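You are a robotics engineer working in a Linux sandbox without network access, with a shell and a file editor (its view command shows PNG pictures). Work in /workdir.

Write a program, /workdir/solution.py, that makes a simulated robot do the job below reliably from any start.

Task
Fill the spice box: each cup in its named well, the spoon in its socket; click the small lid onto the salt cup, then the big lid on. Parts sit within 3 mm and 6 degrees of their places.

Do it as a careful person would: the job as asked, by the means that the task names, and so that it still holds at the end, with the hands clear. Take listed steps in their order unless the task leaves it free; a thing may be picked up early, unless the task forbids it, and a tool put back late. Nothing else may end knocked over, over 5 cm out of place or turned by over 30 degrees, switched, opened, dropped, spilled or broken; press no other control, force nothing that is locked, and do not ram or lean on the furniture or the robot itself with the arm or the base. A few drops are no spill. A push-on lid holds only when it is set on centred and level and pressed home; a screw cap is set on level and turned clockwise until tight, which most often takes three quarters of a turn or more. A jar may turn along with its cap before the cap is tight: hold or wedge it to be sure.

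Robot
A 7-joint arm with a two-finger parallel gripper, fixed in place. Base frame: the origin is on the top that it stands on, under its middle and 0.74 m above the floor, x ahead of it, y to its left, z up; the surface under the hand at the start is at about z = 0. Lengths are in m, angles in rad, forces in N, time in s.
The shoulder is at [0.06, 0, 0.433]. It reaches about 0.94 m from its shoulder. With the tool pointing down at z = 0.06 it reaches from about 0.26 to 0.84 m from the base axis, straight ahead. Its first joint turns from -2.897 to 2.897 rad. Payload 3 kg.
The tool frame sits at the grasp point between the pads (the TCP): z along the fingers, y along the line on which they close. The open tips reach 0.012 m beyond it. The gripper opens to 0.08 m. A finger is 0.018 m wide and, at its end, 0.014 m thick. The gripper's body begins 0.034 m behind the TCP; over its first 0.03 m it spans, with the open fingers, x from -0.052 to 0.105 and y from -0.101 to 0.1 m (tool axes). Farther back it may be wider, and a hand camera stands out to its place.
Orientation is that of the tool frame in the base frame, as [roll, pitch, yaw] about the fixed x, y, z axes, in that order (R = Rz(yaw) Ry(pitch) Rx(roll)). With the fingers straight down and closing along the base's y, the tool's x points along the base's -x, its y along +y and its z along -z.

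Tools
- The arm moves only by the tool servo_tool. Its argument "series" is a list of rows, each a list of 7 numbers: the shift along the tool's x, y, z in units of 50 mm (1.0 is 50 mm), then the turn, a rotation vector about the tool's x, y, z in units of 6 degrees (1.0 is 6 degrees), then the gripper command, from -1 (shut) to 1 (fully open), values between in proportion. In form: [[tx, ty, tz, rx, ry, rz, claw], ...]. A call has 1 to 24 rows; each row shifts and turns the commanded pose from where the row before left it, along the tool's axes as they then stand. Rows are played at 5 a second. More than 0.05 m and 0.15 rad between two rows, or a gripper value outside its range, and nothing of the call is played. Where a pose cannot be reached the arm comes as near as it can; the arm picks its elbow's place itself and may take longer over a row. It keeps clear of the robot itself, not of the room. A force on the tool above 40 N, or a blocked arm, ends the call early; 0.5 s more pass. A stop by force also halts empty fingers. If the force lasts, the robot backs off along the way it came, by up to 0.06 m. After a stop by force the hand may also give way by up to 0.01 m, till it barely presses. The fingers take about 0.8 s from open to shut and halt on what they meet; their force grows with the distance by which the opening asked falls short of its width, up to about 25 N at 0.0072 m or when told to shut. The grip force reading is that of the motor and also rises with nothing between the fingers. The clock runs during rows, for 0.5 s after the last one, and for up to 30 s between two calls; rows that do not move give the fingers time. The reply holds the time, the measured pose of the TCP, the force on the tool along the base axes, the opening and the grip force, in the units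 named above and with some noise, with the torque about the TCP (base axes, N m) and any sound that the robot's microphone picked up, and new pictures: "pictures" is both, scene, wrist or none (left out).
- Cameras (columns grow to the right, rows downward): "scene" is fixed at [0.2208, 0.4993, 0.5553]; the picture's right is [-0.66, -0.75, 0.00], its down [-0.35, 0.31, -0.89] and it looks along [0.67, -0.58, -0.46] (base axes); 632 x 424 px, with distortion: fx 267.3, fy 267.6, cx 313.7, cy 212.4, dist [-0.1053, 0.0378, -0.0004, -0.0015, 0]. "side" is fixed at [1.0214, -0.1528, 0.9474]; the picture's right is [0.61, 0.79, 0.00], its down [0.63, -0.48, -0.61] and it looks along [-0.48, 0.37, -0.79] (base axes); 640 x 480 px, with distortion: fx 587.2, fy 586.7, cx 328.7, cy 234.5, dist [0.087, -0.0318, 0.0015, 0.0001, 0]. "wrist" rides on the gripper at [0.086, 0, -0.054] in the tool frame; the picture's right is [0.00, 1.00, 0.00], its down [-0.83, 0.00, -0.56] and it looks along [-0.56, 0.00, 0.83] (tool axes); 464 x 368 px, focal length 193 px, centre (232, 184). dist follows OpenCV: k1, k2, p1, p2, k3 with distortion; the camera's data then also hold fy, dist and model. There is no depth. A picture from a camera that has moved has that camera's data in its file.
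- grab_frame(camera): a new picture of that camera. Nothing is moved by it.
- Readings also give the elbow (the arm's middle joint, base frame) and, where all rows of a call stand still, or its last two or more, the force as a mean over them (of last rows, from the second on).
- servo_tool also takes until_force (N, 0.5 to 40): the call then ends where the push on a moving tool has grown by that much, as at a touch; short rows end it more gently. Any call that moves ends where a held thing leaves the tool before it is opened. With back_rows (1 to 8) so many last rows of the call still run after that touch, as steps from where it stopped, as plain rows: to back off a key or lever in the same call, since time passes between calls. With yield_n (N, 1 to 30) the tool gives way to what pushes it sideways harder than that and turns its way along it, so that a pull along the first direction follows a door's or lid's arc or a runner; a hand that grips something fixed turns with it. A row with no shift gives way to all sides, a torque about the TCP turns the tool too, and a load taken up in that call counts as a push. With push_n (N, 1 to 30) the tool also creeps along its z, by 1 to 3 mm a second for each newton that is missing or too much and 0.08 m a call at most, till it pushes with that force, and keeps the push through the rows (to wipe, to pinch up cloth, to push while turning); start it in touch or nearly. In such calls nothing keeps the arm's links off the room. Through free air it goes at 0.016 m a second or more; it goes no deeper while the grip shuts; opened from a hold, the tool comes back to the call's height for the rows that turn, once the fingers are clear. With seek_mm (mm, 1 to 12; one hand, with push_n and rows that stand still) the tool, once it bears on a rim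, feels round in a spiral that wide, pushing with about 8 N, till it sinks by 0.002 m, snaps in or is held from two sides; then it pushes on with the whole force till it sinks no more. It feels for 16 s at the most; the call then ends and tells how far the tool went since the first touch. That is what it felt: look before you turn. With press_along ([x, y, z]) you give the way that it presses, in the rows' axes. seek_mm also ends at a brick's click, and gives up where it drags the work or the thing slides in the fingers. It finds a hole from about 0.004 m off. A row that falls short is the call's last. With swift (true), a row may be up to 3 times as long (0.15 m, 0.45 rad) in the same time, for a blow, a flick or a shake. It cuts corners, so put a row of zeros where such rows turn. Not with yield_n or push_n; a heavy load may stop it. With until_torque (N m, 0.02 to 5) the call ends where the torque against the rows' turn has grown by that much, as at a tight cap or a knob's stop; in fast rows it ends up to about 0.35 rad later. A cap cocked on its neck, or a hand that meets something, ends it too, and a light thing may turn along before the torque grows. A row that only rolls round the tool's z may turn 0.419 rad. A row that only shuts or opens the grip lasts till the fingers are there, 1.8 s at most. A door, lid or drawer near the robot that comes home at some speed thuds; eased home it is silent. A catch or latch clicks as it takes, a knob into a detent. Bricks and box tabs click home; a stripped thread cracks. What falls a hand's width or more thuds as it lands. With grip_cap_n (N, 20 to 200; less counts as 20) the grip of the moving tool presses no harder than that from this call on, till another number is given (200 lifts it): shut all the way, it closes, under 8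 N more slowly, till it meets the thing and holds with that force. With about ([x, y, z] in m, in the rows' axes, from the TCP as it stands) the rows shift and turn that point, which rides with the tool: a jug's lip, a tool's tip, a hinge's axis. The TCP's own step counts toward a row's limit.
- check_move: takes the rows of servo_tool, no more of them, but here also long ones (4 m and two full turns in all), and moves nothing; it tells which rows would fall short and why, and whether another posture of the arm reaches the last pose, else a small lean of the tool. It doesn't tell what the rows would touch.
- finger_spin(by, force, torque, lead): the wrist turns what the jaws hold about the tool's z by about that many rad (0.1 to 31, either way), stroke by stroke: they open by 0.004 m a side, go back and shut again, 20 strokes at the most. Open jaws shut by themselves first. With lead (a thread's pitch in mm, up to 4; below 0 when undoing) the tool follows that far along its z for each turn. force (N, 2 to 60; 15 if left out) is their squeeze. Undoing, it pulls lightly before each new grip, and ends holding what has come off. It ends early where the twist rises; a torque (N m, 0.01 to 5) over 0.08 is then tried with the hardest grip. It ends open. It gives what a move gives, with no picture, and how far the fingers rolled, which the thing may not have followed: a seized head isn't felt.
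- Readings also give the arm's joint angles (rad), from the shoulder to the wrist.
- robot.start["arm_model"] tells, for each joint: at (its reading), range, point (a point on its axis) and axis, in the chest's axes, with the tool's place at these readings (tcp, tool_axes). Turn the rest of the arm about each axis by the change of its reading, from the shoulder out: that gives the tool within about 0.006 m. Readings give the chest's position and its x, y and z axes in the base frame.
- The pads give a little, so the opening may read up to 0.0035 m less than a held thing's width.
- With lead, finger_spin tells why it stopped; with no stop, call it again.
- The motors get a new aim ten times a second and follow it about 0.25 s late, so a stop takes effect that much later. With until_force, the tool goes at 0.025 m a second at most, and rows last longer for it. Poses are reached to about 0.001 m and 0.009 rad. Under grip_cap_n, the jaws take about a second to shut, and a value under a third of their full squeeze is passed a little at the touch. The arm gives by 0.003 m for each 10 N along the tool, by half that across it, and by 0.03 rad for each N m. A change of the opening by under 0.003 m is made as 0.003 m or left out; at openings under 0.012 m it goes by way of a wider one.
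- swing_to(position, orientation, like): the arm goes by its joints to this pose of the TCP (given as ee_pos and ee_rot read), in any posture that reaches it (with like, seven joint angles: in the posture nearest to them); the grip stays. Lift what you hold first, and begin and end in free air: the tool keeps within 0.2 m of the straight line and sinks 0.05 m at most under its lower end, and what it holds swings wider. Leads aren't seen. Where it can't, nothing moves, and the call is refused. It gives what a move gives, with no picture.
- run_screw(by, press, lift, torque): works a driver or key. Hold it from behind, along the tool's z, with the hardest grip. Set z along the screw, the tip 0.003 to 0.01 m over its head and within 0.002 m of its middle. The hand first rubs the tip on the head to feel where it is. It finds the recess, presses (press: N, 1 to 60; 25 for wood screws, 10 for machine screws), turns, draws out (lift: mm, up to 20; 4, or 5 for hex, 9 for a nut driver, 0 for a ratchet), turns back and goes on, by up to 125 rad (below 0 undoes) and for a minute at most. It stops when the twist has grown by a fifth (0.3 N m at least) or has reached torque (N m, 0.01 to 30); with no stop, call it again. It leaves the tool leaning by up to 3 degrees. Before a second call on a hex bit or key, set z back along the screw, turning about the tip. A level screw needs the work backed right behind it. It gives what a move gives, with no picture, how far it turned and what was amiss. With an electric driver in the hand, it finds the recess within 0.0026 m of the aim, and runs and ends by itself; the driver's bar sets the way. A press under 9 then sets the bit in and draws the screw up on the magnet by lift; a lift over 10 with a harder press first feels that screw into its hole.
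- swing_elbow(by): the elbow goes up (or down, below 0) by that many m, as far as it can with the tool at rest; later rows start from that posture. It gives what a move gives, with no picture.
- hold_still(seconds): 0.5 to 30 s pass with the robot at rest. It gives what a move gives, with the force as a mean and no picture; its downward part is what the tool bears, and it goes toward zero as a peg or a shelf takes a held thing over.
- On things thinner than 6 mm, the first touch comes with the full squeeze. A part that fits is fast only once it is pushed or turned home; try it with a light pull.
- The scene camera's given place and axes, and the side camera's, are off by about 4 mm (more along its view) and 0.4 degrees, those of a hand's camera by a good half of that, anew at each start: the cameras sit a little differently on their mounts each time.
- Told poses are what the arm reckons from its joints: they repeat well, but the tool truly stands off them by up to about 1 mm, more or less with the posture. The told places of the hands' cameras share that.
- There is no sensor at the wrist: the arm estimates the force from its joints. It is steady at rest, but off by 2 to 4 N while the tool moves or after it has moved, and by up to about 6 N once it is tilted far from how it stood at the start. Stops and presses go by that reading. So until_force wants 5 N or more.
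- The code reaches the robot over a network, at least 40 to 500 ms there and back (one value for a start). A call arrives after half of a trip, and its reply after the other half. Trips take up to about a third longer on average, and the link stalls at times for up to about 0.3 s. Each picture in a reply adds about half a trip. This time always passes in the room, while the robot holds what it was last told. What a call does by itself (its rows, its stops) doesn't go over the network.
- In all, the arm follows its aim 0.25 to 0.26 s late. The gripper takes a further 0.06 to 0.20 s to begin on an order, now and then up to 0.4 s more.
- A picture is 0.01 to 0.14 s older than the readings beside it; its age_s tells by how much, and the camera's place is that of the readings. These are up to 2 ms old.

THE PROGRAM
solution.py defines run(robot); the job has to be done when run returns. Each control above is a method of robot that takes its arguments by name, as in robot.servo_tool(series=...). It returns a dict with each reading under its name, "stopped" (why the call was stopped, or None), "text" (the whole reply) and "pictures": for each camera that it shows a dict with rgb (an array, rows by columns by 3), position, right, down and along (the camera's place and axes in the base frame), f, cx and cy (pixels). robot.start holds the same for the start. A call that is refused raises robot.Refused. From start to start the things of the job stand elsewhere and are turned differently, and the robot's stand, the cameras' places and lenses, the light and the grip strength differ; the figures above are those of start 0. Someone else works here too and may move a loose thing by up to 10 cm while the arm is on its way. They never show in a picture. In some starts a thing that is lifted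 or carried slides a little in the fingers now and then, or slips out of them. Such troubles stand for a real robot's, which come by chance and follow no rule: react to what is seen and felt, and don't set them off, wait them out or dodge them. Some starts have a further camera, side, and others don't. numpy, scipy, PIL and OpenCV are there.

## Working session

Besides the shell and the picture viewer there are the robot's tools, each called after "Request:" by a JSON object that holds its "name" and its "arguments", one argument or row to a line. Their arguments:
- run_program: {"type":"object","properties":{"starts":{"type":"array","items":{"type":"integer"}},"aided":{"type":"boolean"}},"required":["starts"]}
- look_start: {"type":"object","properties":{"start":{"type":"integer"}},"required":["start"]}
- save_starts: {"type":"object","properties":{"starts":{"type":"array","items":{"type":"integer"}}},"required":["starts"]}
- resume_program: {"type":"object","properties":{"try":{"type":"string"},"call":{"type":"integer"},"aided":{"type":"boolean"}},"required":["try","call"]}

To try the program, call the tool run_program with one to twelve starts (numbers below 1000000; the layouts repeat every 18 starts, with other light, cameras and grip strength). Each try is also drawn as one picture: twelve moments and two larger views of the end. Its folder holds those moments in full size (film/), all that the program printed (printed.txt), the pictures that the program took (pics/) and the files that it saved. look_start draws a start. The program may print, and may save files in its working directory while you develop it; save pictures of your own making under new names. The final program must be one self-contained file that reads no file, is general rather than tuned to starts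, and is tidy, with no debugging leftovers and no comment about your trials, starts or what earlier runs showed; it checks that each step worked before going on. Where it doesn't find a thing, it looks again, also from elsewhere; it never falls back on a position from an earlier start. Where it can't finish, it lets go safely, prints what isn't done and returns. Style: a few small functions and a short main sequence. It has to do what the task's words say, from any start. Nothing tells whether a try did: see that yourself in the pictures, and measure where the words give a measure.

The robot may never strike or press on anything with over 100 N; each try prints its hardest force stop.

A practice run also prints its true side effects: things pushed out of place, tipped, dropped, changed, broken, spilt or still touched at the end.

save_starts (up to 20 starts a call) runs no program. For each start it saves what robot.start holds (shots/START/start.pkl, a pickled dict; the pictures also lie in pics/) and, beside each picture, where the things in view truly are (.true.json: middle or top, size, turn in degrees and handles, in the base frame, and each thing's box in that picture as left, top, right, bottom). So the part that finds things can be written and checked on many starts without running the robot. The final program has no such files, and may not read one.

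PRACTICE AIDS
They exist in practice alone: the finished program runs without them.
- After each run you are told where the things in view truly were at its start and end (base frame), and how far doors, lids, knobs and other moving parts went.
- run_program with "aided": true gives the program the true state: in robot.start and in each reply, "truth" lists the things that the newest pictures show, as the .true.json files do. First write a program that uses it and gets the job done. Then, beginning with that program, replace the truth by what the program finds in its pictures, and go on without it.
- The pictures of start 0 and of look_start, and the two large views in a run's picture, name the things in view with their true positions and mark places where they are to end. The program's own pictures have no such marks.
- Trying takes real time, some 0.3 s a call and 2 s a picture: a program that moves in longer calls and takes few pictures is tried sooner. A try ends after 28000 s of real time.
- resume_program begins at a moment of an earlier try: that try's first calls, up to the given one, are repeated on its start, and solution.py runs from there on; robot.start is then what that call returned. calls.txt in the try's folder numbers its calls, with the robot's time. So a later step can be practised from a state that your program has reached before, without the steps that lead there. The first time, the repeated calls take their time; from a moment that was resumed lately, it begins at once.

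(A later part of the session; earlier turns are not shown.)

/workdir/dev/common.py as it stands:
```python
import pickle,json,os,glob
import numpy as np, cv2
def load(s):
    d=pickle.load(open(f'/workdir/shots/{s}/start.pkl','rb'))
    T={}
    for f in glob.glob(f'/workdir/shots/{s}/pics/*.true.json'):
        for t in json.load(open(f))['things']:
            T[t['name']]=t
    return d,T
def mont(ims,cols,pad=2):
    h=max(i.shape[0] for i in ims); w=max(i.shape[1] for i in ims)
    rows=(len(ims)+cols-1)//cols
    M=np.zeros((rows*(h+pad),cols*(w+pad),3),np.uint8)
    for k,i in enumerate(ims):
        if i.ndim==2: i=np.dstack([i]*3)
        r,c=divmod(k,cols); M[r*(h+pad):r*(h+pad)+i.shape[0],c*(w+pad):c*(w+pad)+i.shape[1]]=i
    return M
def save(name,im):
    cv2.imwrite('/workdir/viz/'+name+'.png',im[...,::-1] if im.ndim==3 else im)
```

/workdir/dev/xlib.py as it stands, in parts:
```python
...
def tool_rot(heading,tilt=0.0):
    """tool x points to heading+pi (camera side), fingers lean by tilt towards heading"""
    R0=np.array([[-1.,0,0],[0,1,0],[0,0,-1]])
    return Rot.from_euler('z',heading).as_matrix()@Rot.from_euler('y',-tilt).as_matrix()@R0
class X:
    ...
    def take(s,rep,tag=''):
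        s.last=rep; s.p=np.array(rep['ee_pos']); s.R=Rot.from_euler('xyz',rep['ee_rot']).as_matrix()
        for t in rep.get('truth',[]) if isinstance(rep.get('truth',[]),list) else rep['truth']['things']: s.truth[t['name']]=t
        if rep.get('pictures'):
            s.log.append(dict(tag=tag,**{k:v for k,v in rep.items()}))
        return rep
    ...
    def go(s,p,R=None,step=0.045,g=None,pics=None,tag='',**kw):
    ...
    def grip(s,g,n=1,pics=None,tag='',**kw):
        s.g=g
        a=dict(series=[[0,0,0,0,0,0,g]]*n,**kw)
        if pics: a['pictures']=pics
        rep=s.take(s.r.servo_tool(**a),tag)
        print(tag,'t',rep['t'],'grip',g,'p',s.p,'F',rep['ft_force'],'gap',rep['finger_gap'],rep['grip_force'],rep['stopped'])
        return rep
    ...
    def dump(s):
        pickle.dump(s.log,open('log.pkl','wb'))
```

```bash
cd /workdir/runs/003_start5; ls . pics film; cut -c1-420 printed.txt; cat calls.txt | cut -c1-200 | head -8
```

```text
.:
calls.txt
film
film.png
log.pkl
pics
printed.txt
solution.py

film:
00_0s.png
01_7s.png
02_7s.png
03_12s.png
04_12s.png
05_18s.png
06_18s.png
07_23s.png
08_23s.png
09_29s.png
10_29s.png
11_29s.png

pics:
000_scene.json
000_scene.png
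000_side.json
000_side.png
000_wrist.json
000_wrist.png
001_wrist.json
001_wrist.png
003_wrist.json
003_wrist.png
004_wrist.json
004_wrist.png
006_wrist.json
006_wrist.png
008_wrist.json
008_wrist.png
010_wrist.json
010_wrist.png
012_wrist.json
012_wrist.png
015_wrist.json
015_wrist.png
017_wrist.json
017_wrist.png
020_wrist.json
020_wrist.png
021_wrist.json
021_wrist.png
022_wrist.json
022_wrist.png
025_side.json
025_side.png
<class 'list'> ['Refused', '__class__', '__delattr__', '__dict__', '__dir__', '__doc__', '__eq__', '__firstlineno__', '__format__', '__ge__', '__getattr__', '__getattribute__', '__getstate__', '__gt__', '__hash__', '__init__', '__init_subclass__', '__le__', '__lt__', '__module__', '__ne__', '__new__', '__reduce__', '__reduce_ex__', '__repr__', '__setattr__', '__sizeof__', '__static_attributes__', '__str__', '__subcla
box top t 2.6 err mm [-0.4184 -0.2721  0.1771] rot [0.14 0.13 0.32] F [-0.5, 0.4, 1.5] gap 0.0799 0.1 q [1.011, 0.745, 0.246, 1.517, -0.145, 1.496, 0.089] None
t: 2.6
ee_pos: [0.2679, 0.542, 0.2173]
ee_rot: [3.138, -0.592, -1.93]
ft_force: [-0.5, 0.4, 1.5]
ft_torque: [0.05, 0.0, -0.07]
finger_gap: 0.0799
grip_force: 0.1
joint angles: [1.011, 0.745, 0.246, 1.517, -0.145, 1.496, 0.089]
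elbow: [0.188, 0.242, 0.6111]
joints allow a turn about the tool's z of: [2.618, -4.189]
chest position: [-0.0, 0.0, 0.4331]
chest axes: [[1.0, 0.0, 0.0], [0.0, 1.0, 0.0], [0.0, 0.0, 1.0]]
['stopped', 'text', 't', 'ee_pos', 'ee_rot', 'ft_force', 'ft_torque', 'finger_gap', 'grip_force', 'joint angles', 'elbow', "joints allow a turn about the tool's z of", 'chest position', 'chest axes', 'truth', 'pictures']
still t 4.0 grip 1 p [0.2681 0.5416 0.2172] F [-0.6, 0.6, 1.1] gap 0.0799 0.0 None
box top near t 5.0 err mm [1.2694 0.7359 0.4722] rot [0.07 0.11 0.01] F [-1.0, 1.6, 0.2] gap 0.0799 0.0 q [1.021, 0.894, 0.229, 1.478, -0.169, 1.388, 0.099] None
box obl t 6.7 err mm [-0.9368 -0.3815  0.168 ] rot [ 0.23 -0.19  0.03] F [0.4, 1.1, 0.3] gap 0.0799 0.1 q [0.935, 0.4, 0.23, 2.405, -0.265, 0.353, 0.195] None
box obl2 t 9.2 err mm [-0.0814  0.6807 -0.332 ] rot [-0.45 -0.07 -0.08] F [-1.9, -0.3, 0.9] gap 0.0799 0.0 q [0.658, 0.482, 0.415, 2.299, -0.459, 0.445, -0.75] None
 t 10.3 err mm [-0.5 -1.3 -0.2] rot [0. 0. 0.] F [-0.8, 0.9, -0.9] gap 0.0799 0.1 q [0.581, 0.354, 0.513, 2.33, -0.349, 0.534, -0.831] None
spoon t 12.1 err mm [ 0.5    0.784 -0.288] rot [ 0.    0.21 -0.24] F [-0.7, 1.9, -0.9] gap 0.0799 0.0 q [0.677, 0.422, 0.14, 2.601, -0.421, 0.136, -0.346] None
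spoon t 15.3 err mm [-0.016  0.3    0.012] rot [-0.02  0.11 -0.03] F [0.8, 0.5, 0.5] gap 0.0799 0.0 q [1.007, 0.414, -0.047, 2.615, 0.182, 0.117, 0.782] None
 t 16.4 err mm [-0.4  0.   0.8] rot [0.11 0.   0.35] F [-0.2, 1.1, -0.9] gap 0.0799 0.1 q [1.068, 0.239, -0.12, 2.662, 0.124, 0.244, 0.826] None
small lid t 17.6 err mm [ 0.36 -0.7  -0.92] rot [-0.21 -0.17 -0.15] F [-0.8, 1.0, 0.9] gap 0.0799 0.0 q [0.81, 0.504, -0.03, 2.583, 0.187, 0.056, 0.599] None
 t 18.8 err mm [-0.1  0.1  0.7] rot [-0.   -0.11 -0.  ] F [0.8, 1.7, -0.8] gap 0.0799 0.0 q [0.876, 0.33, -0.099, 2.641, 0.157, 0.173, 0.628] None
salt t 20.3 err mm [-0.004  0.1   -0.522] rot [0.21 0.23 0.09] F [1.3, 2.6, -0.2] gap 0.0799 0.2 q [0.337, 0.33, 0.045, 2.899, 0.12, -0.087, 0.26] None
 t 21.4 err mm [ 0.1  0.4 -0.4] rot [-0.17 -0.11 -0.07] F [-0.3, 0.8, 0.6] gap 0.0799 0.1 q [0.449, 0.096, -0.066, 2.957, 0.087, 0.093, 0.293] None
cumin t 22.8 err mm [-0.104  0.4   -0.022] rot [ 0.09 -0.11 -0.02] F [-1.3, 0.6, 0.1] gap 0.0799 0.0 q [0.618, 0.36, 0.005, 2.793, 0.157, -0.012, 0.464] None
 t 24.3 err mm [ 0.1 -0.5 -0.1] rot [ 0.11 -0.06  0.  ] F [1.4, 0.7, -0.1] gap 0.0799 0.0 q [0.737, -0.054, -0.162, 2.871, -0.026, 0.319, 0.599] None
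shut t 25.8 grip -1 p [0.3565 0.1948 0.2084] F [1.3, 1.0, -0.1] gap 0.0 20.6 None
half t 27.1 grip 0 p [0.3565 0.1948 0.2084] F [1.4, 1.1, 0.0] gap 0.04 0.0 None
open t 28.6 grip 1 p [0.3565 0.1948 0.2083] F [1.4, 1.0, -0.1] gap 0.0799 0.2 None
{'stopped': None, 'text': 'would fall short: row 1 (row 1: joint 2 at its end (1 is at the shoulder); short by 0.496 m and 0.0 rad; no clear posture reaches the last pose from here)', 'would fall short': 'row 1 (row 1: joint 2 at its end (1 is at the shoulder); short by 0.496 m and 0.0 rad; no clear posture reaches the last pose from here)', 'truth': [{'name': 'spice box', 'centre': [0.254, 0.505, 0.027], 'size': [0.
{'stopped': None, 'text': 'taken', 'taken': '', 'truth': [{'name': 'spice box', 'centre': [0.254, 0.505, 0.027], 'size': [0.208, 0.208, 0.054], 'yaw': 95.0, 'tilt': 0, 'foot_top_z': [0.0, 0.054]}, {'name': 'salt cup', 'centre': [0.363, 0.11, 0.026], 'size': [0.054, 0.054, 0.044], 'yaw': 90.0, 'tilt': 0, 'foot_top_z': [0.004, 0.048]}, {'name': 'turmeric cup', 'centre': [0.267, 0.28, 0.026], 'size': [0.054, 0.054, 0.04
1 2.6 s servo_tool
2 4.0 s servo_tool
3 5.0 s servo_tool
4 6.7 s servo_tool
5 9.2 s servo_tool
6 10.3 s servo_tool
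7 12.1 s servo_tool
8 15.3 s servo_tool
```

```bash
cd /workdir/dev; cat >> common.py <<'E'
def rlog(run): return pickle.load(open(glob.glob(f'/workdir/runs/{run:03d}_*/log.pkl')[0],'rb'))
def up(im,k): return cv2.resize(im,None,fx=k,fy=k,interpolation=cv2.INTER_CUBIC)
E
python3 -c "
from common import *
L=rlog(3)
print([l['tag'] for l in L])
ims=[l['pictures']['wrist']['rgb'] for l in L]
save('a',mont([up(ims[2][60:310,100:360],3),up(ims[3][60:310,100:360],3)],2))
save('b',mont([up(ims[i][100:280,140:320],3) for i in (5,6,7,8,9,10)],3))
"
```

```text
['', 'box top', 'box top near', 'box obl', 'box obl2', 'spoon', 'spoon', 'small lid', 'salt', 'cumin', 'shut', 'half', 'open']
```

View /workdir/viz/a.png

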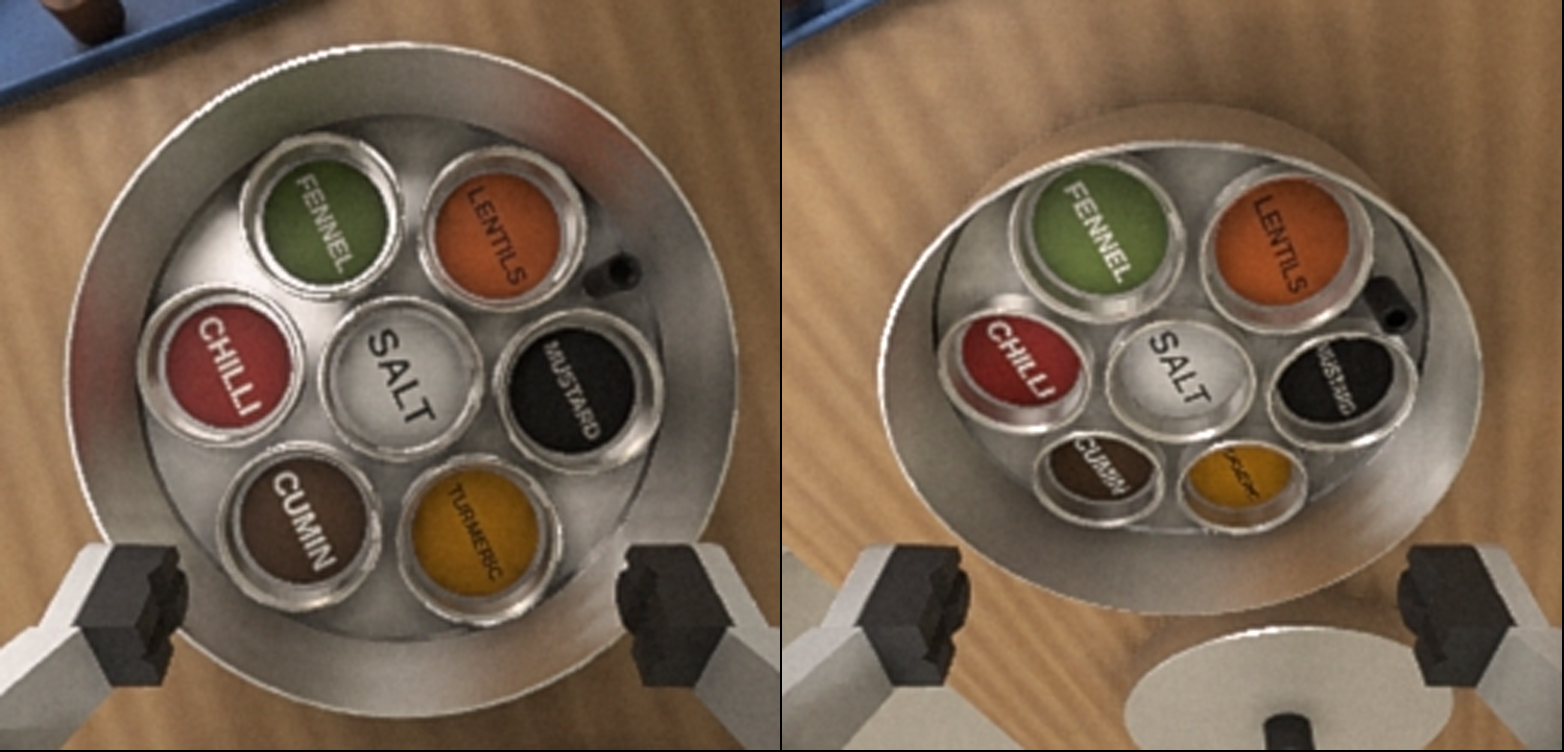

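View /workdir/viz/b.png

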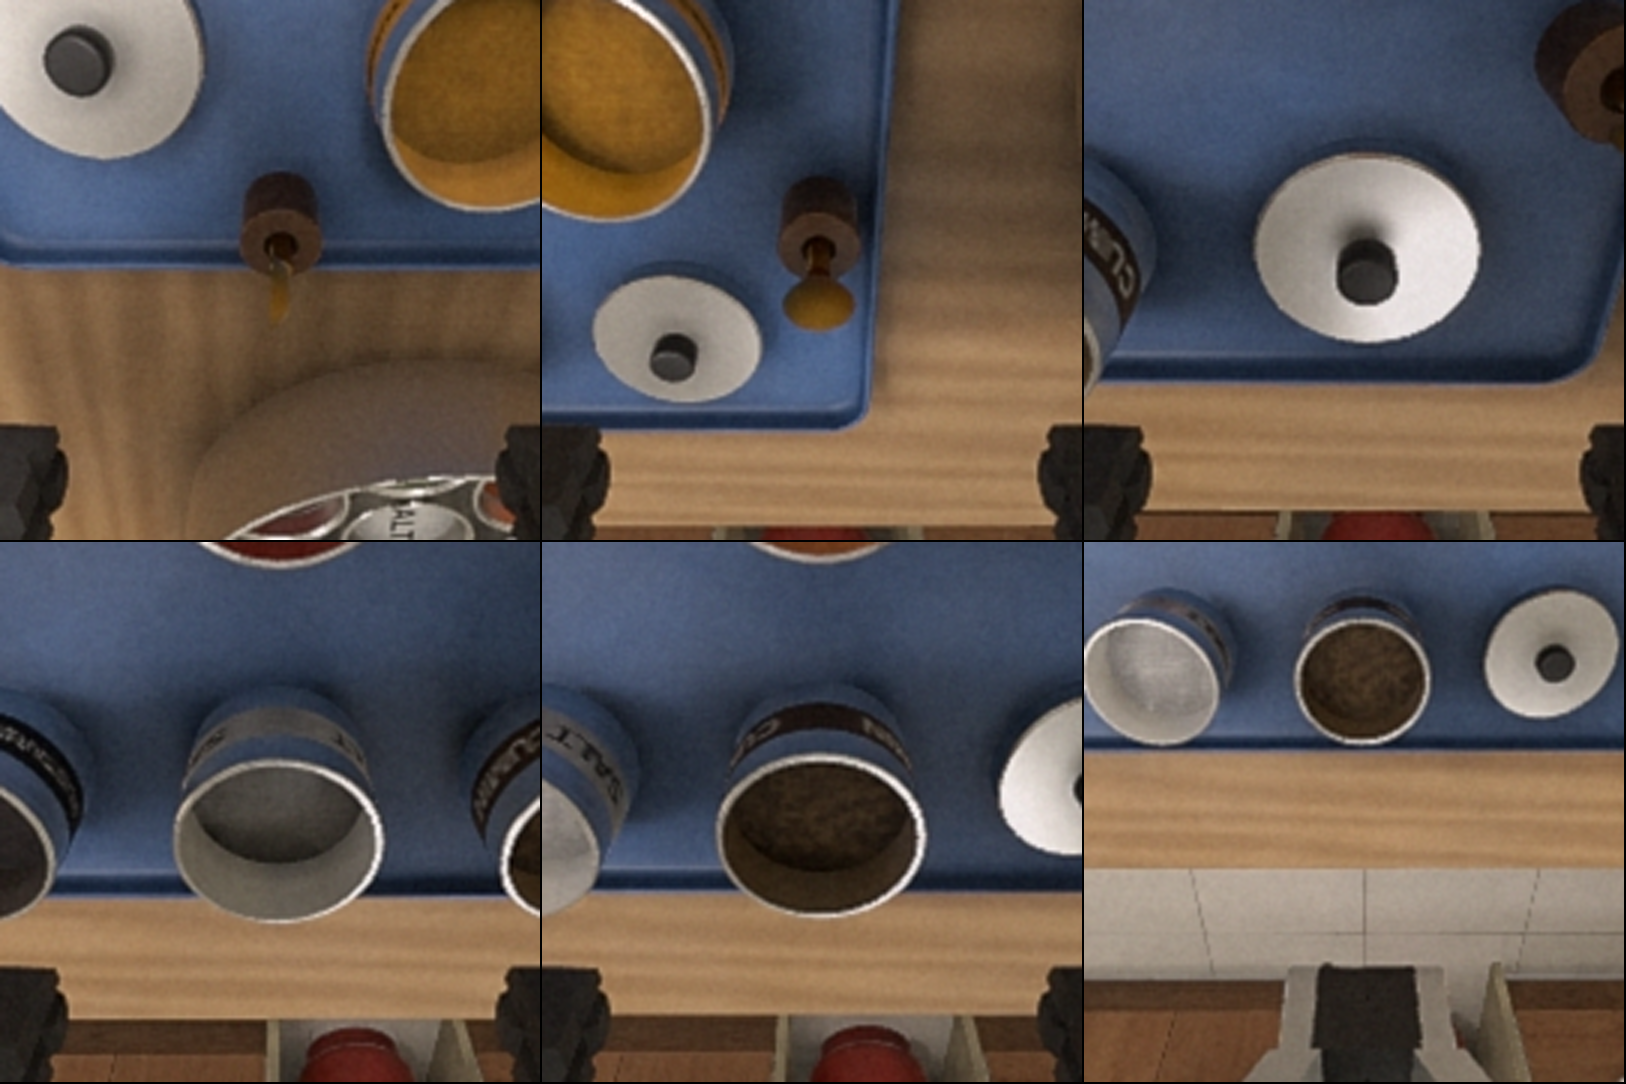

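```bash
cd /workdir/dev; cat >> common.py <<'E'
def proj(c,P):
    P=np.asarray(P,float); d=P-c['position']
    z=d@c['along']; x=d@c['right']/z; y=d@c['down']/z
    if c.get('dist') is not None:
        k1,k2,p1,p2,k3=c['dist']; r2=x*x+y*y; g=1+r2*(k1+r2*(k2+r2*k3))
        x,y=x*g+2*p1*x*y+p2*(r2+2*x*x), y*g+p1*(r2+2*y*y)+2*p2*x*y
    return np.stack([c['f']*x+c['cx'],c.get('fy',c['f'])*y+c['cy']],-1)
def ray(c,u,v):
    p=np.array([[[u,v]]],float)
    K=np.array([[c['f'],0,c['cx']],[0,c.get('fy',c['f']),c['cy']],[0,0,1]])
    x,y=cv2.undistortPoints(p,K,np.array(c.get('dist',np.zeros(5)),float))[0,0]
    d=x*c['right']+y*c['down']+c['along']; return d/np.linalg.norm(d)
def onz(c,u,v,z):
    d=ray(c,u,v); return c['position']+d*(z-c['position'][2])/d[2]
def tri(obs):
    A=np.zeros((3,3));b=np.zeros(3)
    for c,u,v in obs:
        d=ray(c,u,v);M=np.eye(3)-np.outer(d,d);A+=M;b+=M@c['position']
    return np.linalg.solve(A,b)
def top(c,cen,z,half,res):
    g=np.arange(-half,half,res); X,Y=np.meshgrid(cen[0]+g,cen[1]-g)
    uv=proj(c,np.dstack([X,Y,np.full_like(X,z)])).astype(np.float32)
    return cv2.remap(c['rgb'],uv[...,0],uv[...,1],cv2.INTER_CUBIC)
def circ(cen,r,z,n=90):
    a=np.linspace(0,2*np.pi,n,endpoint=False); return np.stack([cen[0]+r*np.cos(a),cen[1]+r*np.sin(a),np.full(n,z)],-1)
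def samp(im,uv):
    from scipy.ndimage import map_coordinates as mc
    if im.ndim==2: return mc(im.astype(float),[uv[...,1],uv[...,0]],order=1,mode='nearest')
    return np.stack([samp(im[...,k],uv) for k in range(im.shape[2])],-1)
np.set_printoptions(precision=4,suppress=True,linewidth=200)
E
cat > m1.py <<'E'
from common import *
from scipy.optimize import least_squares, minimize
L=rlog(3); C=[l['pictures']['wrist'] for l in L]
# box rim ridge in views 1..4
def ridge_pts(c,cen,r,z,w=0.004):
    g=cv2.GaussianBlur(c['rgb'].astype(np.float32).min(2),(0,0),0.6)
    rr=np.linspace(-w,w,33); out=[]
    for a in np.linspace(0,2*np.pi,120,endpoint=False):
        P=np.stack([cen[0]+(r+rr)*np.cos(a),cen[1]+(r+rr)*np.sin(a),np.full(33,z)],-1)
        uv=proj(c,P); v=samp(g,uv); k=v.argmax()
        if 3<k<29 and v[k]-max(v[:k].min(),v[k:].min())>15: out.append(uv[k])
    return np.array(out)
def fit(views,cen,r,z,w=0.004):
    for it in range(3):
        pts=[ridge_pts(c,cen,r,z,w) for c in views]
        def res(x):
            return np.concatenate([[np.linalg.norm(onz(c,u,v,x[2])[:2]-x[:2])-x[3] for u,v in p] for c,p in zip(views,pts)])*1000
        s=least_squares(res,[cen[0],cen[1],z,r],loss='soft_l1',f_scale=0.3); cen=s.x[:2];z=s.x[2];r=s.x[3]
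    print(s.x,np.median(abs(s.fun)),len(s.fun)); return s.x
b=fit(C[1:5],[0.254,0.505],0.103,0.054)
fit([C[9],C[10],C[8]],[0.363,0.195],0.026,0.048)
fit([C[9],C[10],C[8]],[0.363,0.11],0.026,0.048)
# labels
for name,a in dict(turm=0,must=60,lent=120,fenn=180,chil=240,cumi=300).items():
    a=np.radians(95+a); cen=b[:2]+0.068*np.array([np.cos(a),np.sin(a)])
    print(name,end=' '); w=fit(C[1:5],cen,0.03,0.016,0.003); print('   r',np.linalg.norm(w[:2]-b[:2]),np.degrees(np.arctan2(*(w[:2]-b[:2])[::-1]))-95)
save('a',mont([top(C[2],b,0.004,0.11,0.0003),top(C[3],b,0.004,0.11,0.0003)],2))
E
python3 m1.py
```

```text
[0.254  0.5071 0.0533 0.1021] 0.5844602622377126 305
[0.3645 0.1951 0.0474 0.026 ] 0.48877784649017236 351
[0.3657 0.1103 0.0465 0.0263] 0.2677101265165134 229
turm [0.2488 0.5735 0.0161 0.0295] 0.5720868869554321 363
   r 0.06655392400725946 -0.5278546737078926
must [0.1943 0.5353 0.0167 0.0294] 0.558438995880657 369
   r 0.06604691080727285 59.7589939117112
lent [0.1996 0.4683 0.0176 0.0291] 0.5043134932869575 322
   r 0.06680879498247258 -239.48827477687018
fenn [0.2595 0.4398 0.0183 0.029 ] 0.43729136780266964 293
   r 0.06751669319808402 -180.35775711424736
chil [0.3135 0.4777 0.0174 0.0291] 0.5783600878390849 302
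   r 0.0663304071463958 -121.34599604854314
cumi [0.3088 0.5444 0.0165 0.0293] 0.5899200694150109 358
   r 0.06627344526967914 -60.73638039234254
```

View /workdir/viz/a.png

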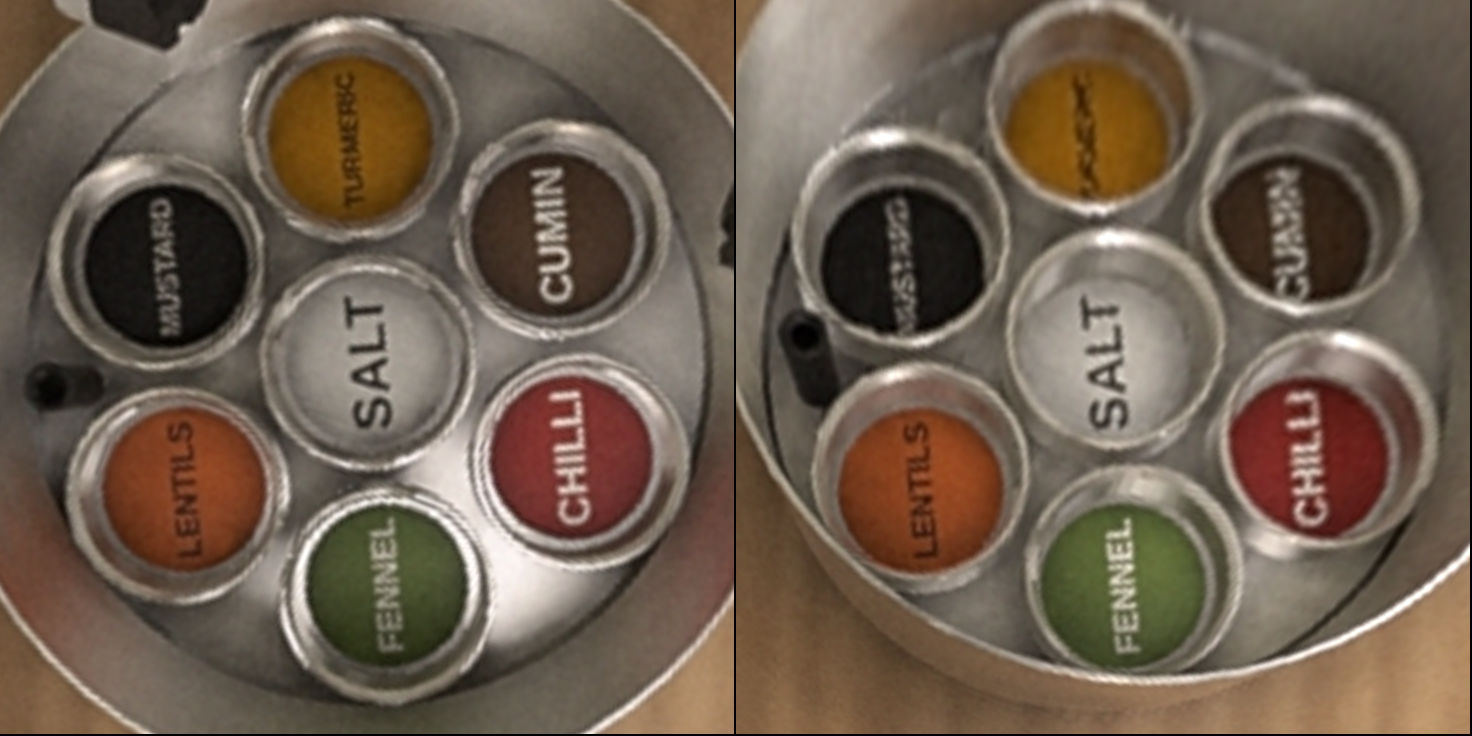

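```bash
cd /workdir/dev; cat > m2.py <<'E'
from common import *
ims=[]
for s,cam in [(1,'scene'),(7,'side'),(5,'side'),(17,'scene'),(3,'scene'),(9,'side')]:
    d,T=load(s); c=d['pictures'][cam]
    im=top(c,[0,0],0.1,0.4,0.0016).copy()
    px=lambda p:(int((p[0]+0.4)/0.0016),int((0.4-p[1])/0.0016))
    for v in np.arange(-0.4,0.41,0.1):
        cv2.line(im,px((v,-.4)),px((v,.4)),(0,255,0),1);cv2.line(im,px((-.4,v)),px((.4,v)),(0,255,0),1)
    for n,t in T.items():
        if 'tray' not in n: cv2.circle(im,px(t['centre']),int(t['size'][0]/2/0.0016),(255,0,255),1)
    ims.append(im)
save('a',mont(ims,3))
E
python3 m2.py
```

```text
(no output)
```

View /workdir/viz/a.png

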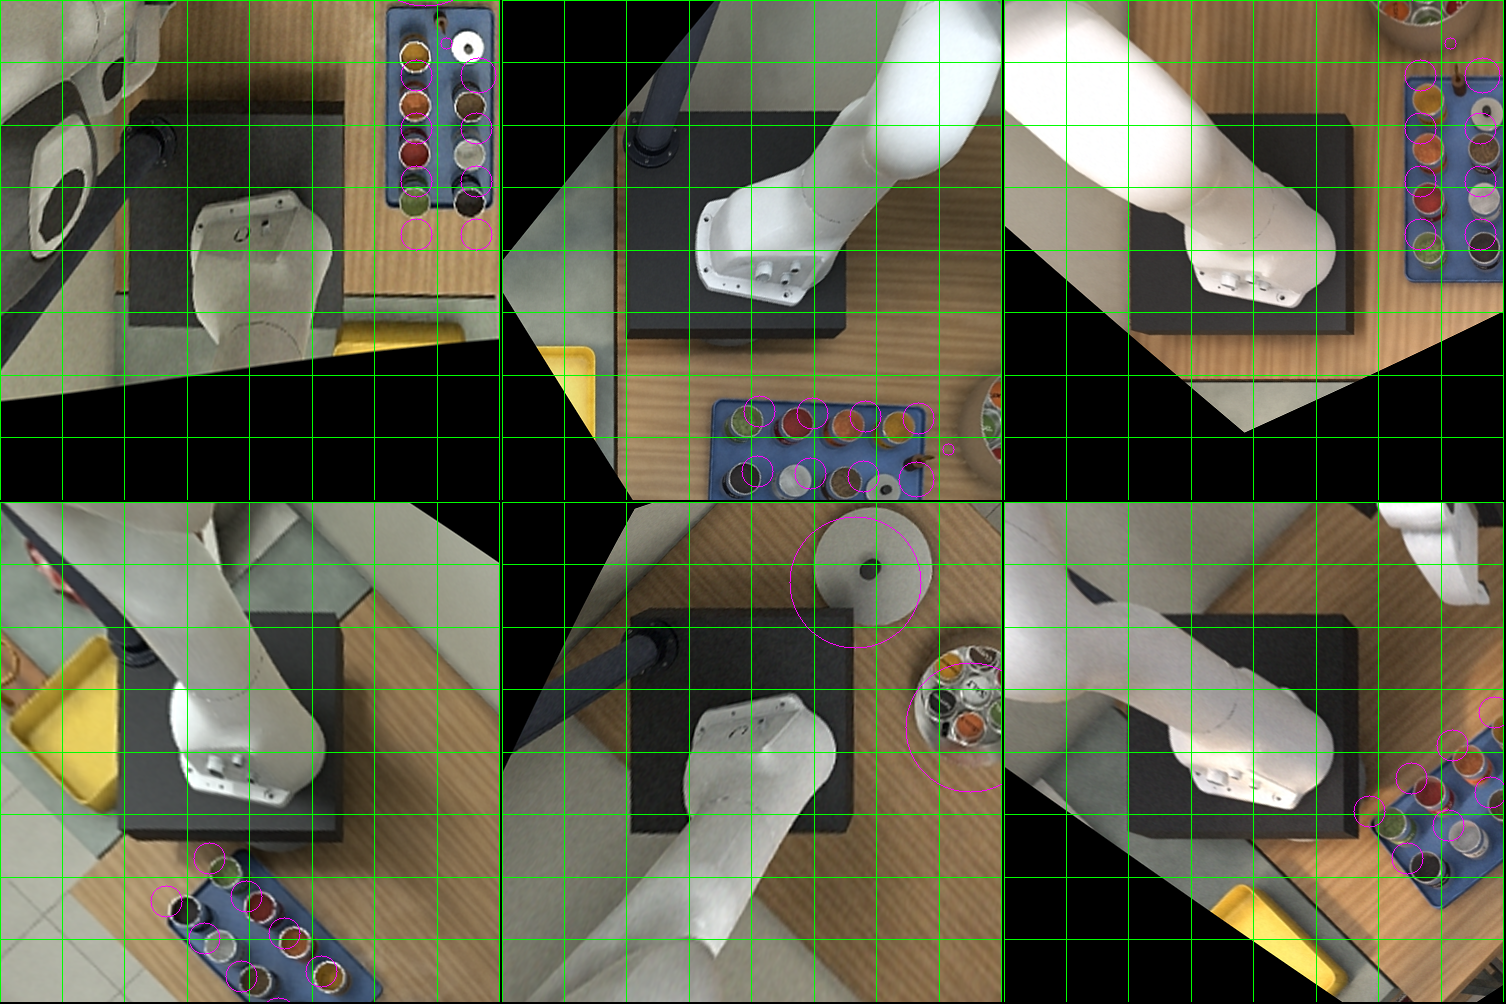

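```bash
cd /workdir/dev; cat > x2.py <<'E'
def cm(x,p,R):
    rv=Rot.from_matrix(x.R.T@R).as_rotvec()
    r=x.r.check_move(series=[[*(x.R.T@(np.array(p)-x.p)/0.05),*(rv/np.radians(6)),1]])
    return r['text']
def run(robot):
    x=X(robot); T=x.truth
    try:
        R=tool_rot(0)
        x.go([0.363,0.11,0.15],R,tag='hover')
        p0=np.array([0.363,0.11,0.15])
        for k in range(3): x.go(p0,R,tag='corr')
        for k in range(2): x.grip(1,3,tag='still')
        for k in range(4):
            rep=x.take(robot.servo_tool(series=[[0.0003/0.05,0,0,0,0,0,1]])); print('tiny',x.p,rep['ee_rot'])
        for k in range(4):
            rep=x.take(robot.servo_tool(series=[[0,0.001/0.05,0,0,0,0,1]])); print('1mm',x.p,rep['ee_rot'])
        for k in range(4):
            rep=x.take(robot.servo_tool(series=[[0,0,0.02/0.05,0,0,0,1]])); print('down20',x.p,rep['ee_rot'])
            rep=x.take(robot.servo_tool(series=[[0,0,-0.02/0.05,0,0,0,1],[0]*6+[1],[0]*6+[1]])); print('up20+rest',x.p,rep['ee_rot'])
        x.go([0.32,0.0,0.15],R,tag='hover')
        for p in ([0.185,-0.095,0.05],[0.206,-0.03,0.05],[0.196,-0.116,0.05],[0.242,-0.065,0.05],[0.14,-0.11,0.09]):
            for hd in (0,np.pi):
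                for tl in (0,10,20,30):
                    t=np.radians(-tl if hd==0 else tl)
                    print(p,hd,tl,cm(x,p,tool_rot(hd*-0.99,t))[:230])
        # cup
        c=np.array([0.363,0.11,0.0])
        b=np.array([0.254,0.505,0])
        x.go(c+[0,0,0.10],R,pics='wrist',tag='pre')
        x.go(c+[0,0,0.046],R,step=0.02,pics='wrist',tag='down')
        x.grip(-1,1,pics='wrist',tag='grip',grip_cap_n=20)
        x.grip(-1,3,tag='still')
        x.go(c+[0,0,0.12],R,step=0.02,pics='wrist',tag='lift')
        x.go(b+[0,0,0.12],R,pics='wrist',tag='over')
        x.go(b+[0,0,0.07],R,step=0.02,pics='wrist',tag='low')
        x.go(b+[0,0,0.07],R,step=0.02,tag='low')
        x.go(b+[0,0,0.04],R,step=0.005,pics='wrist',tag='in',until_force=6)
        print(x.last['text'])
        x.grip(0.5,1,pics='wrist',tag='rel')
        x.go(b+[0,0,0.12],R,step=0.02,pics='both',tag='up')
        print(x.truth['salt cup'])
    finally:
        x.dump()
E
cat xlib.py x2.py > ../solution.py
```

```text
(no output)
```

Request:
{"name": "run_program", "arguments": {
  "starts": [5],
  "aided": true
}}

```text
start 5: the program ran to its end; ended at 48 s after 74 calls; force stops 0; side effects: none; picture: runs/004_start5/film.png
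truly, at the start (base frame, m): spice box middle [0.254, 0.505, 0.027], turned 95.0 degrees; salt cup middle [0.363, 0.11, 0.026], turned 90.0 degrees; turmeric cup middle [0.267, 0.28, 0.026], turned 90.0 degrees; mustard cup middle [0.363, 0.025, 0.026], turned 90.0 degrees; lentils cup middle [0.267, 0.195, 0.026], turned 90.0 degrees; fennel cup middle [0.267, 0.025, 0.026], turned 90.0 degrees; chilli cup middle [0.267, 0.11, 0.026], turned 90.0 degrees; cumin cup middle [0.363, 0.195, 0.026], turned 90.0 degrees; spice spoon middle [0.315, 0.33, 0.032], turned 90.0 degrees; small lid middle [0.365, 0.28, 0.015], turned 90.0 degrees; big lid middle [0.285, 0.781, 0.024], turned 93.0 degrees; blue tray middle [0.315, 0.165, 0.014], turned 90.0 degrees
truly, at the end (base frame, m): spice box middle [0.254, 0.505, 0.027], turned 95.0 degrees; salt cup middle [0.254, 0.505, 0.028], turned 90.0 degrees; turmeric cup middle [0.267, 0.28, 0.026], turned 90.0 degrees; mustard cup middle [0.363, 0.025, 0.026], turned 90.0 degrees; lentils cup middle [0.267, 0.195, 0.026], turned 90.0 degrees; fennel cup middle [0.267, 0.025, 0.026], turned 90.0 degrees; chilli cup middle [0.267, 0.11, 0.026], turned 90.0 degrees; cumin cup middle [0.363, 0.195, 0.026], turned 90.0 degrees; spice spoon middle [0.315, 0.33, 0.032], turned 90.0 degrees; small lid middle [0.365, 0.28, 0.015], turned 90.0 degrees; big lid middle [0.285, 0.781, 0.024], turned 93.0 degrees; blue tray middle [0.315, 0.165, 0.014], turned 90.0 degrees
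e from here)
[0.14, -0.11, 0.09] 3.141592653589793 30 would fall short: row 1 (row 1: the arm would meet the robot's body; short by 0.12 m and 1.693 rad; no clear posture reaches the last pose from here)
pre t 32.1 err mm [ 0.   0.  -0.4] rot [ 0.21 -0.   -0.09] F [0.1, -0.1, -0.3] gap 0.0799 0.0 q [0.52, 0.403, 0.075, 2.747, 1.18, -0.03, -0.586] None
down t 33.4 err mm [ 0.4  0.7 -0.4] rot [-0.32 -0.11  0.09] F [-1.3, 1.2, 1.6] gap 0.0799 0.1 q [0.038, 0.71, 0.49, 2.623, 1.194, -0.342, -0.75] None
grip t 35.1 grip -1 p [0.3632 0.1105 0.0457] F [-1.0, 1.1, 1.6] gap 0.0536 17.9 None
still t 36.5 grip -1 p [0.3632 0.1105 0.0457] F [-1.1, 1.0, 1.6] gap 0.0536 18.0 None
lift t 37.9 err mm [ 0.2 -0.9  0.2] rot [ 0.21 -0.   -0.21] F [-1.3, -0.4, -1.2] gap 0.0536 17.7 q [0.735, 0.312, -0.141, 2.803, 1.058, 0.054, -0.456] None
over t 40.7 err mm [-1.3  0.7  0. ] rot [-0.03 -0.    0.09] F [0.9, 0.6, -0.6] gap 0.0536 17.9 q [1.672, 0.623, -0.407, 2.182, 0.572, 0.44, 0.806] None
low t 42.0 err mm [ 0.  -0.3  0. ] rot [-0.03 -0.    0.09] F [-0.5, 1.2, 1.1] gap 0.0536 18.2 q [1.611, 0.749, -0.33, 2.122, 0.658, 0.37, 0.738] None
low t 42.9 err mm [ 0.  -0.5  0.3] rot [-0.03 -0.    0.09] F [-0.5, 1.2, 1.1] gap 0.0536 17.6 q [1.611, 0.749, -0.332, 2.122, 0.658, 0.37, 0.738] None
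in t 45.0 err mm [0.4 0.8 7.9] rot [0.09 0.   0.09] F [1.3, 0.2, 2.5] gap 0.0536 18.2 q [1.58, 0.806, -0.293, 2.087, 0.675, 0.34, 0.726] stopped in row 7: the force on the tool changed by as much as was asked; the commanded pose now lies on the row's line, as far along as the tool got
t: 45.0
ee_pos: [0.2544, 0.5058, 0.0479]
ee_rot: [3.14, 0.0, -3.14]
ft_force: [1.3, 0.2, 2.5]
ft_torque: [0.03, 0.14, -0.05]
finger_gap: 0.0536
grip_force: 18.2
joint angles: [1.58, 0.806, -0.293, 2.087, 0.675, 0.34, 0.726]
elbow: [0.0819, 0.283, 0.595]
joints allow a turn about the tool's z of: [1.571, -5.585]
chest position: [-0.0, 0.0, 0.4331]
chest axes: [[1.0, 0.0, 0.0], [0.0, 1.0, 0.0], [0.0, 0.0, 1.0]]
stopped in row 7: the force on the tool changed by as much as was asked; the commanded pose now lies on the row's line, as far along as the tool got
rel t 46.6 grip 0.5 p [0.2543 0.5053 0.0476] F [1.3, 0.4, 1.1] gap 0.0596 0.2 None
up t 48.2 err mm [-0.1 -0.2 -0.4] rot [0.09 0.   0.09] F [0.3, 1.6, -0.7] gap 0.0596 0.1 q [1.667, 0.623, -0.403, 2.183, 0.576, 0.435, 0.801] None
{'name': 'salt cup', 'centre': [0.254, 0.505, 0.028], 'size': [0.054, 0.054, 0.044], 'yaw': 90.0, 'tilt': 0, 'foot_top_z': [0.006, 0.05]}
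```

```bash
cd /workdir/runs; d=$(ls -d */ | tail -1); echo $d; cut -c1-260 $d/printed.txt | sed 's/would fall short/WFS/'
```

```text
004_start5/
hover t 2.2 err mm [-0.7 -0.2  0.3] rot [0.21 0.   0.09] F [0.7, 1.9, 0.3] gap 0.0799 0.1 q [0.469, 0.14, -0.07, 2.934, 0.187, 0.07, 0.211] None
corr t 3.1 err mm [ 0.4 -0.3 -0.2] rot [ 0.03 -0.   -0.03] F [-0.2, 1.7, 0.7] gap 0.0799 0.1 q [0.483, 0.141, -0.089, 2.929, 0.175, 0.072, 0.223] None
corr t 3.9 err mm [ 0.7  0.5 -0.2] rot [ 0.03 -0.   -0.03] F [-0.3, 0.9, 0.3] gap 0.0799 0.0 q [0.487, 0.143, -0.089, 2.929, 0.175, 0.072, 0.225] None
corr t 4.8 err mm [-0.5 -0.1 -0.1] rot [ 0.03 -0.   -0.03] F [0.5, 1.3, 0.1] gap 0.0799 0.1 q [0.485, 0.141, -0.086, 2.932, 0.176, 0.07, 0.223] None
still t 6.1 grip 1 p [0.3626 0.1099 0.1499] F [0.5, 1.5, 0.2] gap 0.0799 0.0 None
still t 7.3 grip 1 p [0.3626 0.1099 0.1499] F [0.6, 1.3, 0.1] gap 0.0799 0.0 None
tiny [0.3626 0.1099 0.1499] [3.141, 0.0, 3.141]
tiny [0.3626 0.1099 0.1499] [3.141, 0.0, 3.141]
tiny [0.3614 0.11   0.1497] [3.141, 0.0, 3.141]
tiny [0.3615 0.1101 0.1498] [3.141, 0.0, 3.141]
1mm [0.3617 0.1109 0.1498] [3.141, 0.0, 3.141]
1mm [0.3619 0.1119 0.15  ] [3.141, 0.0, 3.141]
1mm [0.361  0.1131 0.1498] [3.141, 0.0, 3.141]
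1mm [0.3613 0.1139 0.1498] [3.141, 0.0, 3.141]
down20 [0.3616 0.1135 0.1305] [3.141, 0.0, 3.141]
up20+rest [0.3613 0.1144 0.1497] [3.141, 0.0, 3.141]
down20 [0.3615 0.1142 0.1302] [3.141, 0.0, 3.14]
up20+rest [0.3616 0.1139 0.1499] [3.141, 0.0, 3.141]
down20 [0.3613 0.1139 0.1295] [3.141, 0.0, 3.141]
up20+rest [0.3615 0.1145 0.1504] [-3.135, 0.0, -3.142]
down20 [0.3617 0.114  0.1303] [-3.135, 0.0, -3.142]
up20+rest [0.3614 0.114  0.1503] [-3.135, 0.0, -3.142]
hover t 24.3 err mm [-0.4  0.3 -0.2] rot [-0.02 -0.    0.09] F [1.5, 0.8, 1.5] gap 0.0799 0.1 q [0.452, 0.096, -0.162, 3.035, 0.969, 0.019, -0.681] None
[0.185, -0.095, 0.05] 0 0 WFS: row 1 (row 1: the arm would meet the robot's body; short by 0.115 m and 0.0 rad; no clear posture reaches the last pose from here; it does with the tool turned by [0.0, 0.262, 0.0] rad about the base axes)
[0.185, -0.095, 0.05] 0 10 WFS: row 1 (row 1: the arm would meet the robot's body; short by 0.101 m and 0.087 rad; another posture of the arm reaches the last pose)
[0.185, -0.095, 0.05] 0 20 WFS: row 1 (row 1: the arm would meet the robot's body; short by 0.077 m and 0.14 rad; another posture of the arm reaches the last pose)
[0.185, -0.095, 0.05] 0 30 every row is in reach
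[0.185, -0.095, 0.05] 3.141592653589793 0 WFS: row 1 (row 1: the arm would meet the robot's body; short by 0.098 m and 1.588 rad; no clear posture reaches the last pose from here; it does with the tool turned by [0.0, 0.262, 0.0] rad about the bas
[0.185, -0.095, 0.05] 3.141592653589793 10 WFS: row 1 (row 1: the arm would meet the robot's body; short by 0.094 m and 1.518 rad; no clear posture reaches the last pose from here; it does with the tool turned by [-0.192, 0.175, 0.035] rad about t
[0.185, -0.095, 0.05] 3.141592653589793 20 WFS: row 1 (row 1: the arm would meet the robot's body; short by 0.084 m and 1.361 rad; another posture of the arm reaches the last pose)
[0.185, -0.095, 0.05] 3.141592653589793 30 WFS: row 1 (row 1: the arm would meet the robot's body; short by 0.071 m and 1.134 rad; another posture of the arm reaches the last pose)
[0.206, -0.03, 0.05] 0 0 WFS: row 1 (row 1: the arm would meet the robot's body; short by 0.088 m and 0.0 rad; no clear posture reaches the last pose from here)
[0.206, -0.03, 0.05] 0 10 WFS: row 1 (row 1: the arm would meet the robot's body; short by 0.079 m and 0.105 rad; no clear posture reaches the last pose from here; it does with the tool turned by [0.0, 0.524, 0.0] rad about the base axes)
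[0.206, -0.03, 0.05] 0 20 WFS: row 1 (row 1: the arm would meet the robot's body; short by 0.064 m and 0.14 rad; no clear posture reaches the last pose from here; it does with the tool turned by [-0.349, 0.367, 0.122] rad about the base axes)
[0.206, -0.03, 0.05] 0 30 WFS: row 1 (row 1: the arm would meet the robot's body; short by 0.037 m and 0.122 rad; no clear posture reaches the last pose from here; it does with the tool turned by [-0.157, 0.192, 0.087] rad about the base axes)
[0.206, -0.03, 0.05] 3.141592653589793 0 WFS: row 1 (row 1: the arm would meet the robot's body; short by 0.072 m and 1.449 rad; another posture of the arm reaches the last pose)
[0.206, -0.03, 0.05] 3.141592653589793 10 WFS: row 1 (row 1: the arm would meet the robot's body; short by 0.066 m and 1.326 rad; another posture of the arm reaches the last pose)
[0.206, -0.03, 0.05] 3.141592653589793 20 every row is in reach
[0.206, -0.03, 0.05] 3.141592653589793 30 every row is in reach
[0.196, -0.116, 0.05] 0 0 WFS: row 1 (row 1: the arm would meet the robot's body; short by 0.086 m and 0.0 rad; no clear posture reaches the last pose from here; it does with the tool turned by [-0.192, 0.192, 0.0] rad about the base axes)
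[0.196, -0.116, 0.05] 0 10 every row is in reach
[0.196, -0.116, 0.05] 0 20 every row is in reach
[0.196, -0.116, 0.05] 0 30 every row is in reach
[0.196, -0.116, 0.05] 3.141592653589793 0 WFS: row 1 (row 1: the arm would meet the robot's body; short by 0.079 m and 1.257 rad; no clear posture reaches the last pose from here; it does with the tool turned by [-0.192, 0.175, 0.0] rad about the 
[0.196, -0.116, 0.05] 3.141592653589793 10 WFS: row 1 (row 1: the arm would meet the robot's body; short by 0.06 m and 0.96 rad; another posture of the arm reaches the last pose)
[0.196, -0.116, 0.05] 3.141592653589793 20 every row is in reach
[0.196, -0.116, 0.05] 3.141592653589793 30 every row is in reach
[0.242, -0.065, 0.05] 0 0 WFS: row 1 (row 1: the arm would meet the robot's body; short by 0.004 m and 0.0 rad; no clear posture reaches the last pose from here; it does with the tool turned by [-0.192, 0.192, 0.0] rad about the base axes)
[0.242, -0.065, 0.05] 0 10 every row is in reach
[0.242, -0.065, 0.05] 0 20 every row is in reach
[0.242, -0.065, 0.05] 0 30 every row is in reach
[0.242, -0.065, 0.05] 3.141592653589793 0 every row is in reach
[0.242, -0.065, 0.05] 3.141592653589793 10 every row is in reach
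[0.242, -0.065, 0.05] 3.141592653589793 20 every row is in reach
[0.242, -0.065, 0.05] 3.141592653589793 30 every row is in reach
[0.14, -0.11, 0.09] 0 0 WFS: row 1 (row 1: the arm would meet the robot's body; short by 0.148 m and 0.0 rad; no clear posture reaches the last pose from here)
[0.14, -0.11, 0.09] 0 10 WFS: row 1 (row 1: the arm would meet the robot's body; short by 0.138 m and 0.105 rad; no clear posture reaches the last pose from here)
[0.14, -0.11, 0.09] 0 20 WFS: row 1 (row 1: the arm would meet the robot's body; short by 0.121 m and 0.192 rad; no clear posture reaches the last pose from here)
[0.14, -0.11, 0.09] 0 30 WFS: row 1 (row 1: the arm would meet the robot's body; short by 0.094 m and 0.227 rad; no clear posture reaches the last pose from here)
[0.14, -0.11, 0.09] 3.141592653589793 0 WFS: row 1 (row 1: the arm would meet the robot's body; short by 0.124 m and 1.763 rad; no clear posture reaches the last pose from here)
[0.14, -0.11, 0.09] 3.141592653589793 10 WFS: row 1 (row 1: the arm would meet the robot's body; short by 0.124 m and 1.745 rad; no clear posture reaches the last pose from here)
[0.14, -0.11, 0.09] 3.141592653589793 20 WFS: row 1 (row 1: the arm would meet the robot's body; short by 0.122 m and 1.728 rad; no clear posture reaches the last pose from here)
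[0.14, -0.11, 0.09] 3.141592653589793 30 WFS: row 1 (row 1: the arm would meet the robot's body; short by 0.12 m and 1.693 rad; no clear posture reaches the last pose from here)
pre t 32.1 err mm [ 0.   0.  -0.4] rot [ 0.21 -0.   -0.09] F [0.1, -0.1, -0.3] gap 0.0799 0.0 q [0.52, 0.403, 0.075, 2.747, 1.18, -0.03, -0.586] None
down t 33.4 err mm [ 0.4  0.7 -0.4] rot [-0.32 -0.11  0.09] F [-1.3, 1.2, 1.6] gap 0.0799 0.1 q [0.038, 0.71, 0.49, 2.623, 1.194, -0.342, -0.75] None
grip t 35.1 grip -1 p [0.3632 0.1105 0.0457] F [-1.0, 1.1, 1.6] gap 0.0536 17.9 None
still t 36.5 grip -1 p [0.3632 0.1105 0.0457] F [-1.1, 1.0, 1.6] gap 0.0536 18.0 None
lift t 37.9 err mm [ 0.2 -0.9  0.2] rot [ 0.21 -0.   -0.21] F [-1.3, -0.4, -1.2] gap 0.0536 17.7 q [0.735, 0.312, -0.141, 2.803, 1.058, 0.054, -0.456] None
over t 40.7 err mm [-1.3  0.7  0. ] rot [-0.03 -0.    0.09] F [0.9, 0.6, -0.6] gap 0.0536 17.9 q [1.672, 0.623, -0.407, 2.182, 0.572, 0.44, 0.806] None
low t 42.0 err mm [ 0.  -0.3  0. ] rot [-0.03 -0.    0.09] F [-0.5, 1.2, 1.1] gap 0.0536 18.2 q [1.611, 0.749, -0.33, 2.122, 0.658, 0.37, 0.738] None
low t 42.9 err mm [ 0.  -0.5  0.3] rot [-0.03 -0.    0.09] F [-0.5, 1.2, 1.1] gap 0.0536 17.6 q [1.611, 0.749, -0.332, 2.122, 0.658, 0.37, 0.738] None
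in t 45.0 err mm [0.4 0.8 7.9] rot [0.09 0.   0.09] F [1.3, 0.2, 2.5] gap 0.0536 18.2 q [1.58, 0.806, -0.293, 2.087, 0.675, 0.34, 0.726] stopped in row 7: the force on the tool changed by as much as was asked; the commanded pose now lies on the row's line, as 
t: 45.0
ee_pos: [0.2544, 0.5058, 0.0479]
ee_rot: [3.14, 0.0, -3.14]
ft_force: [1.3, 0.2, 2.5]
ft_torque: [0.03, 0.14, -0.05]
finger_gap: 0.0536
grip_force: 18.2
joint angles: [1.58, 0.806, -0.293, 2.087, 0.675, 0.34, 0.726]
elbow: [0.0819, 0.283, 0.595]
joints allow a turn about the tool's z of: [1.571, -5.585]
chest position: [-0.0, 0.0, 0.4331]
chest axes: [[1.0, 0.0, 0.0], [0.0, 1.0, 0.0], [0.0, 0.0, 1.0]]
stopped in row 7: the force on the tool changed by as much as was asked; the commanded pose now lies on the row's line, as far along as the tool got
rel t 46.6 grip 0.5 p [0.2543 0.5053 0.0476] F [1.3, 0.4, 1.1] gap 0.0596 0.2 None
up t 48.2 err mm [-0.1 -0.2 -0.4] rot [0.09 0.   0.09] F [0.3, 1.6, -0.7] gap 0.0596 0.1 q [1.667, 0.623, -0.403, 2.183, 0.576, 0.435, 0.801] None
{'name': 'salt cup', 'centre': [0.254, 0.505, 0.028], 'size': [0.054, 0.054, 0.044], 'yaw': 90.0, 'tilt': 0, 'foot_top_z': [0.006, 0.05]}
```

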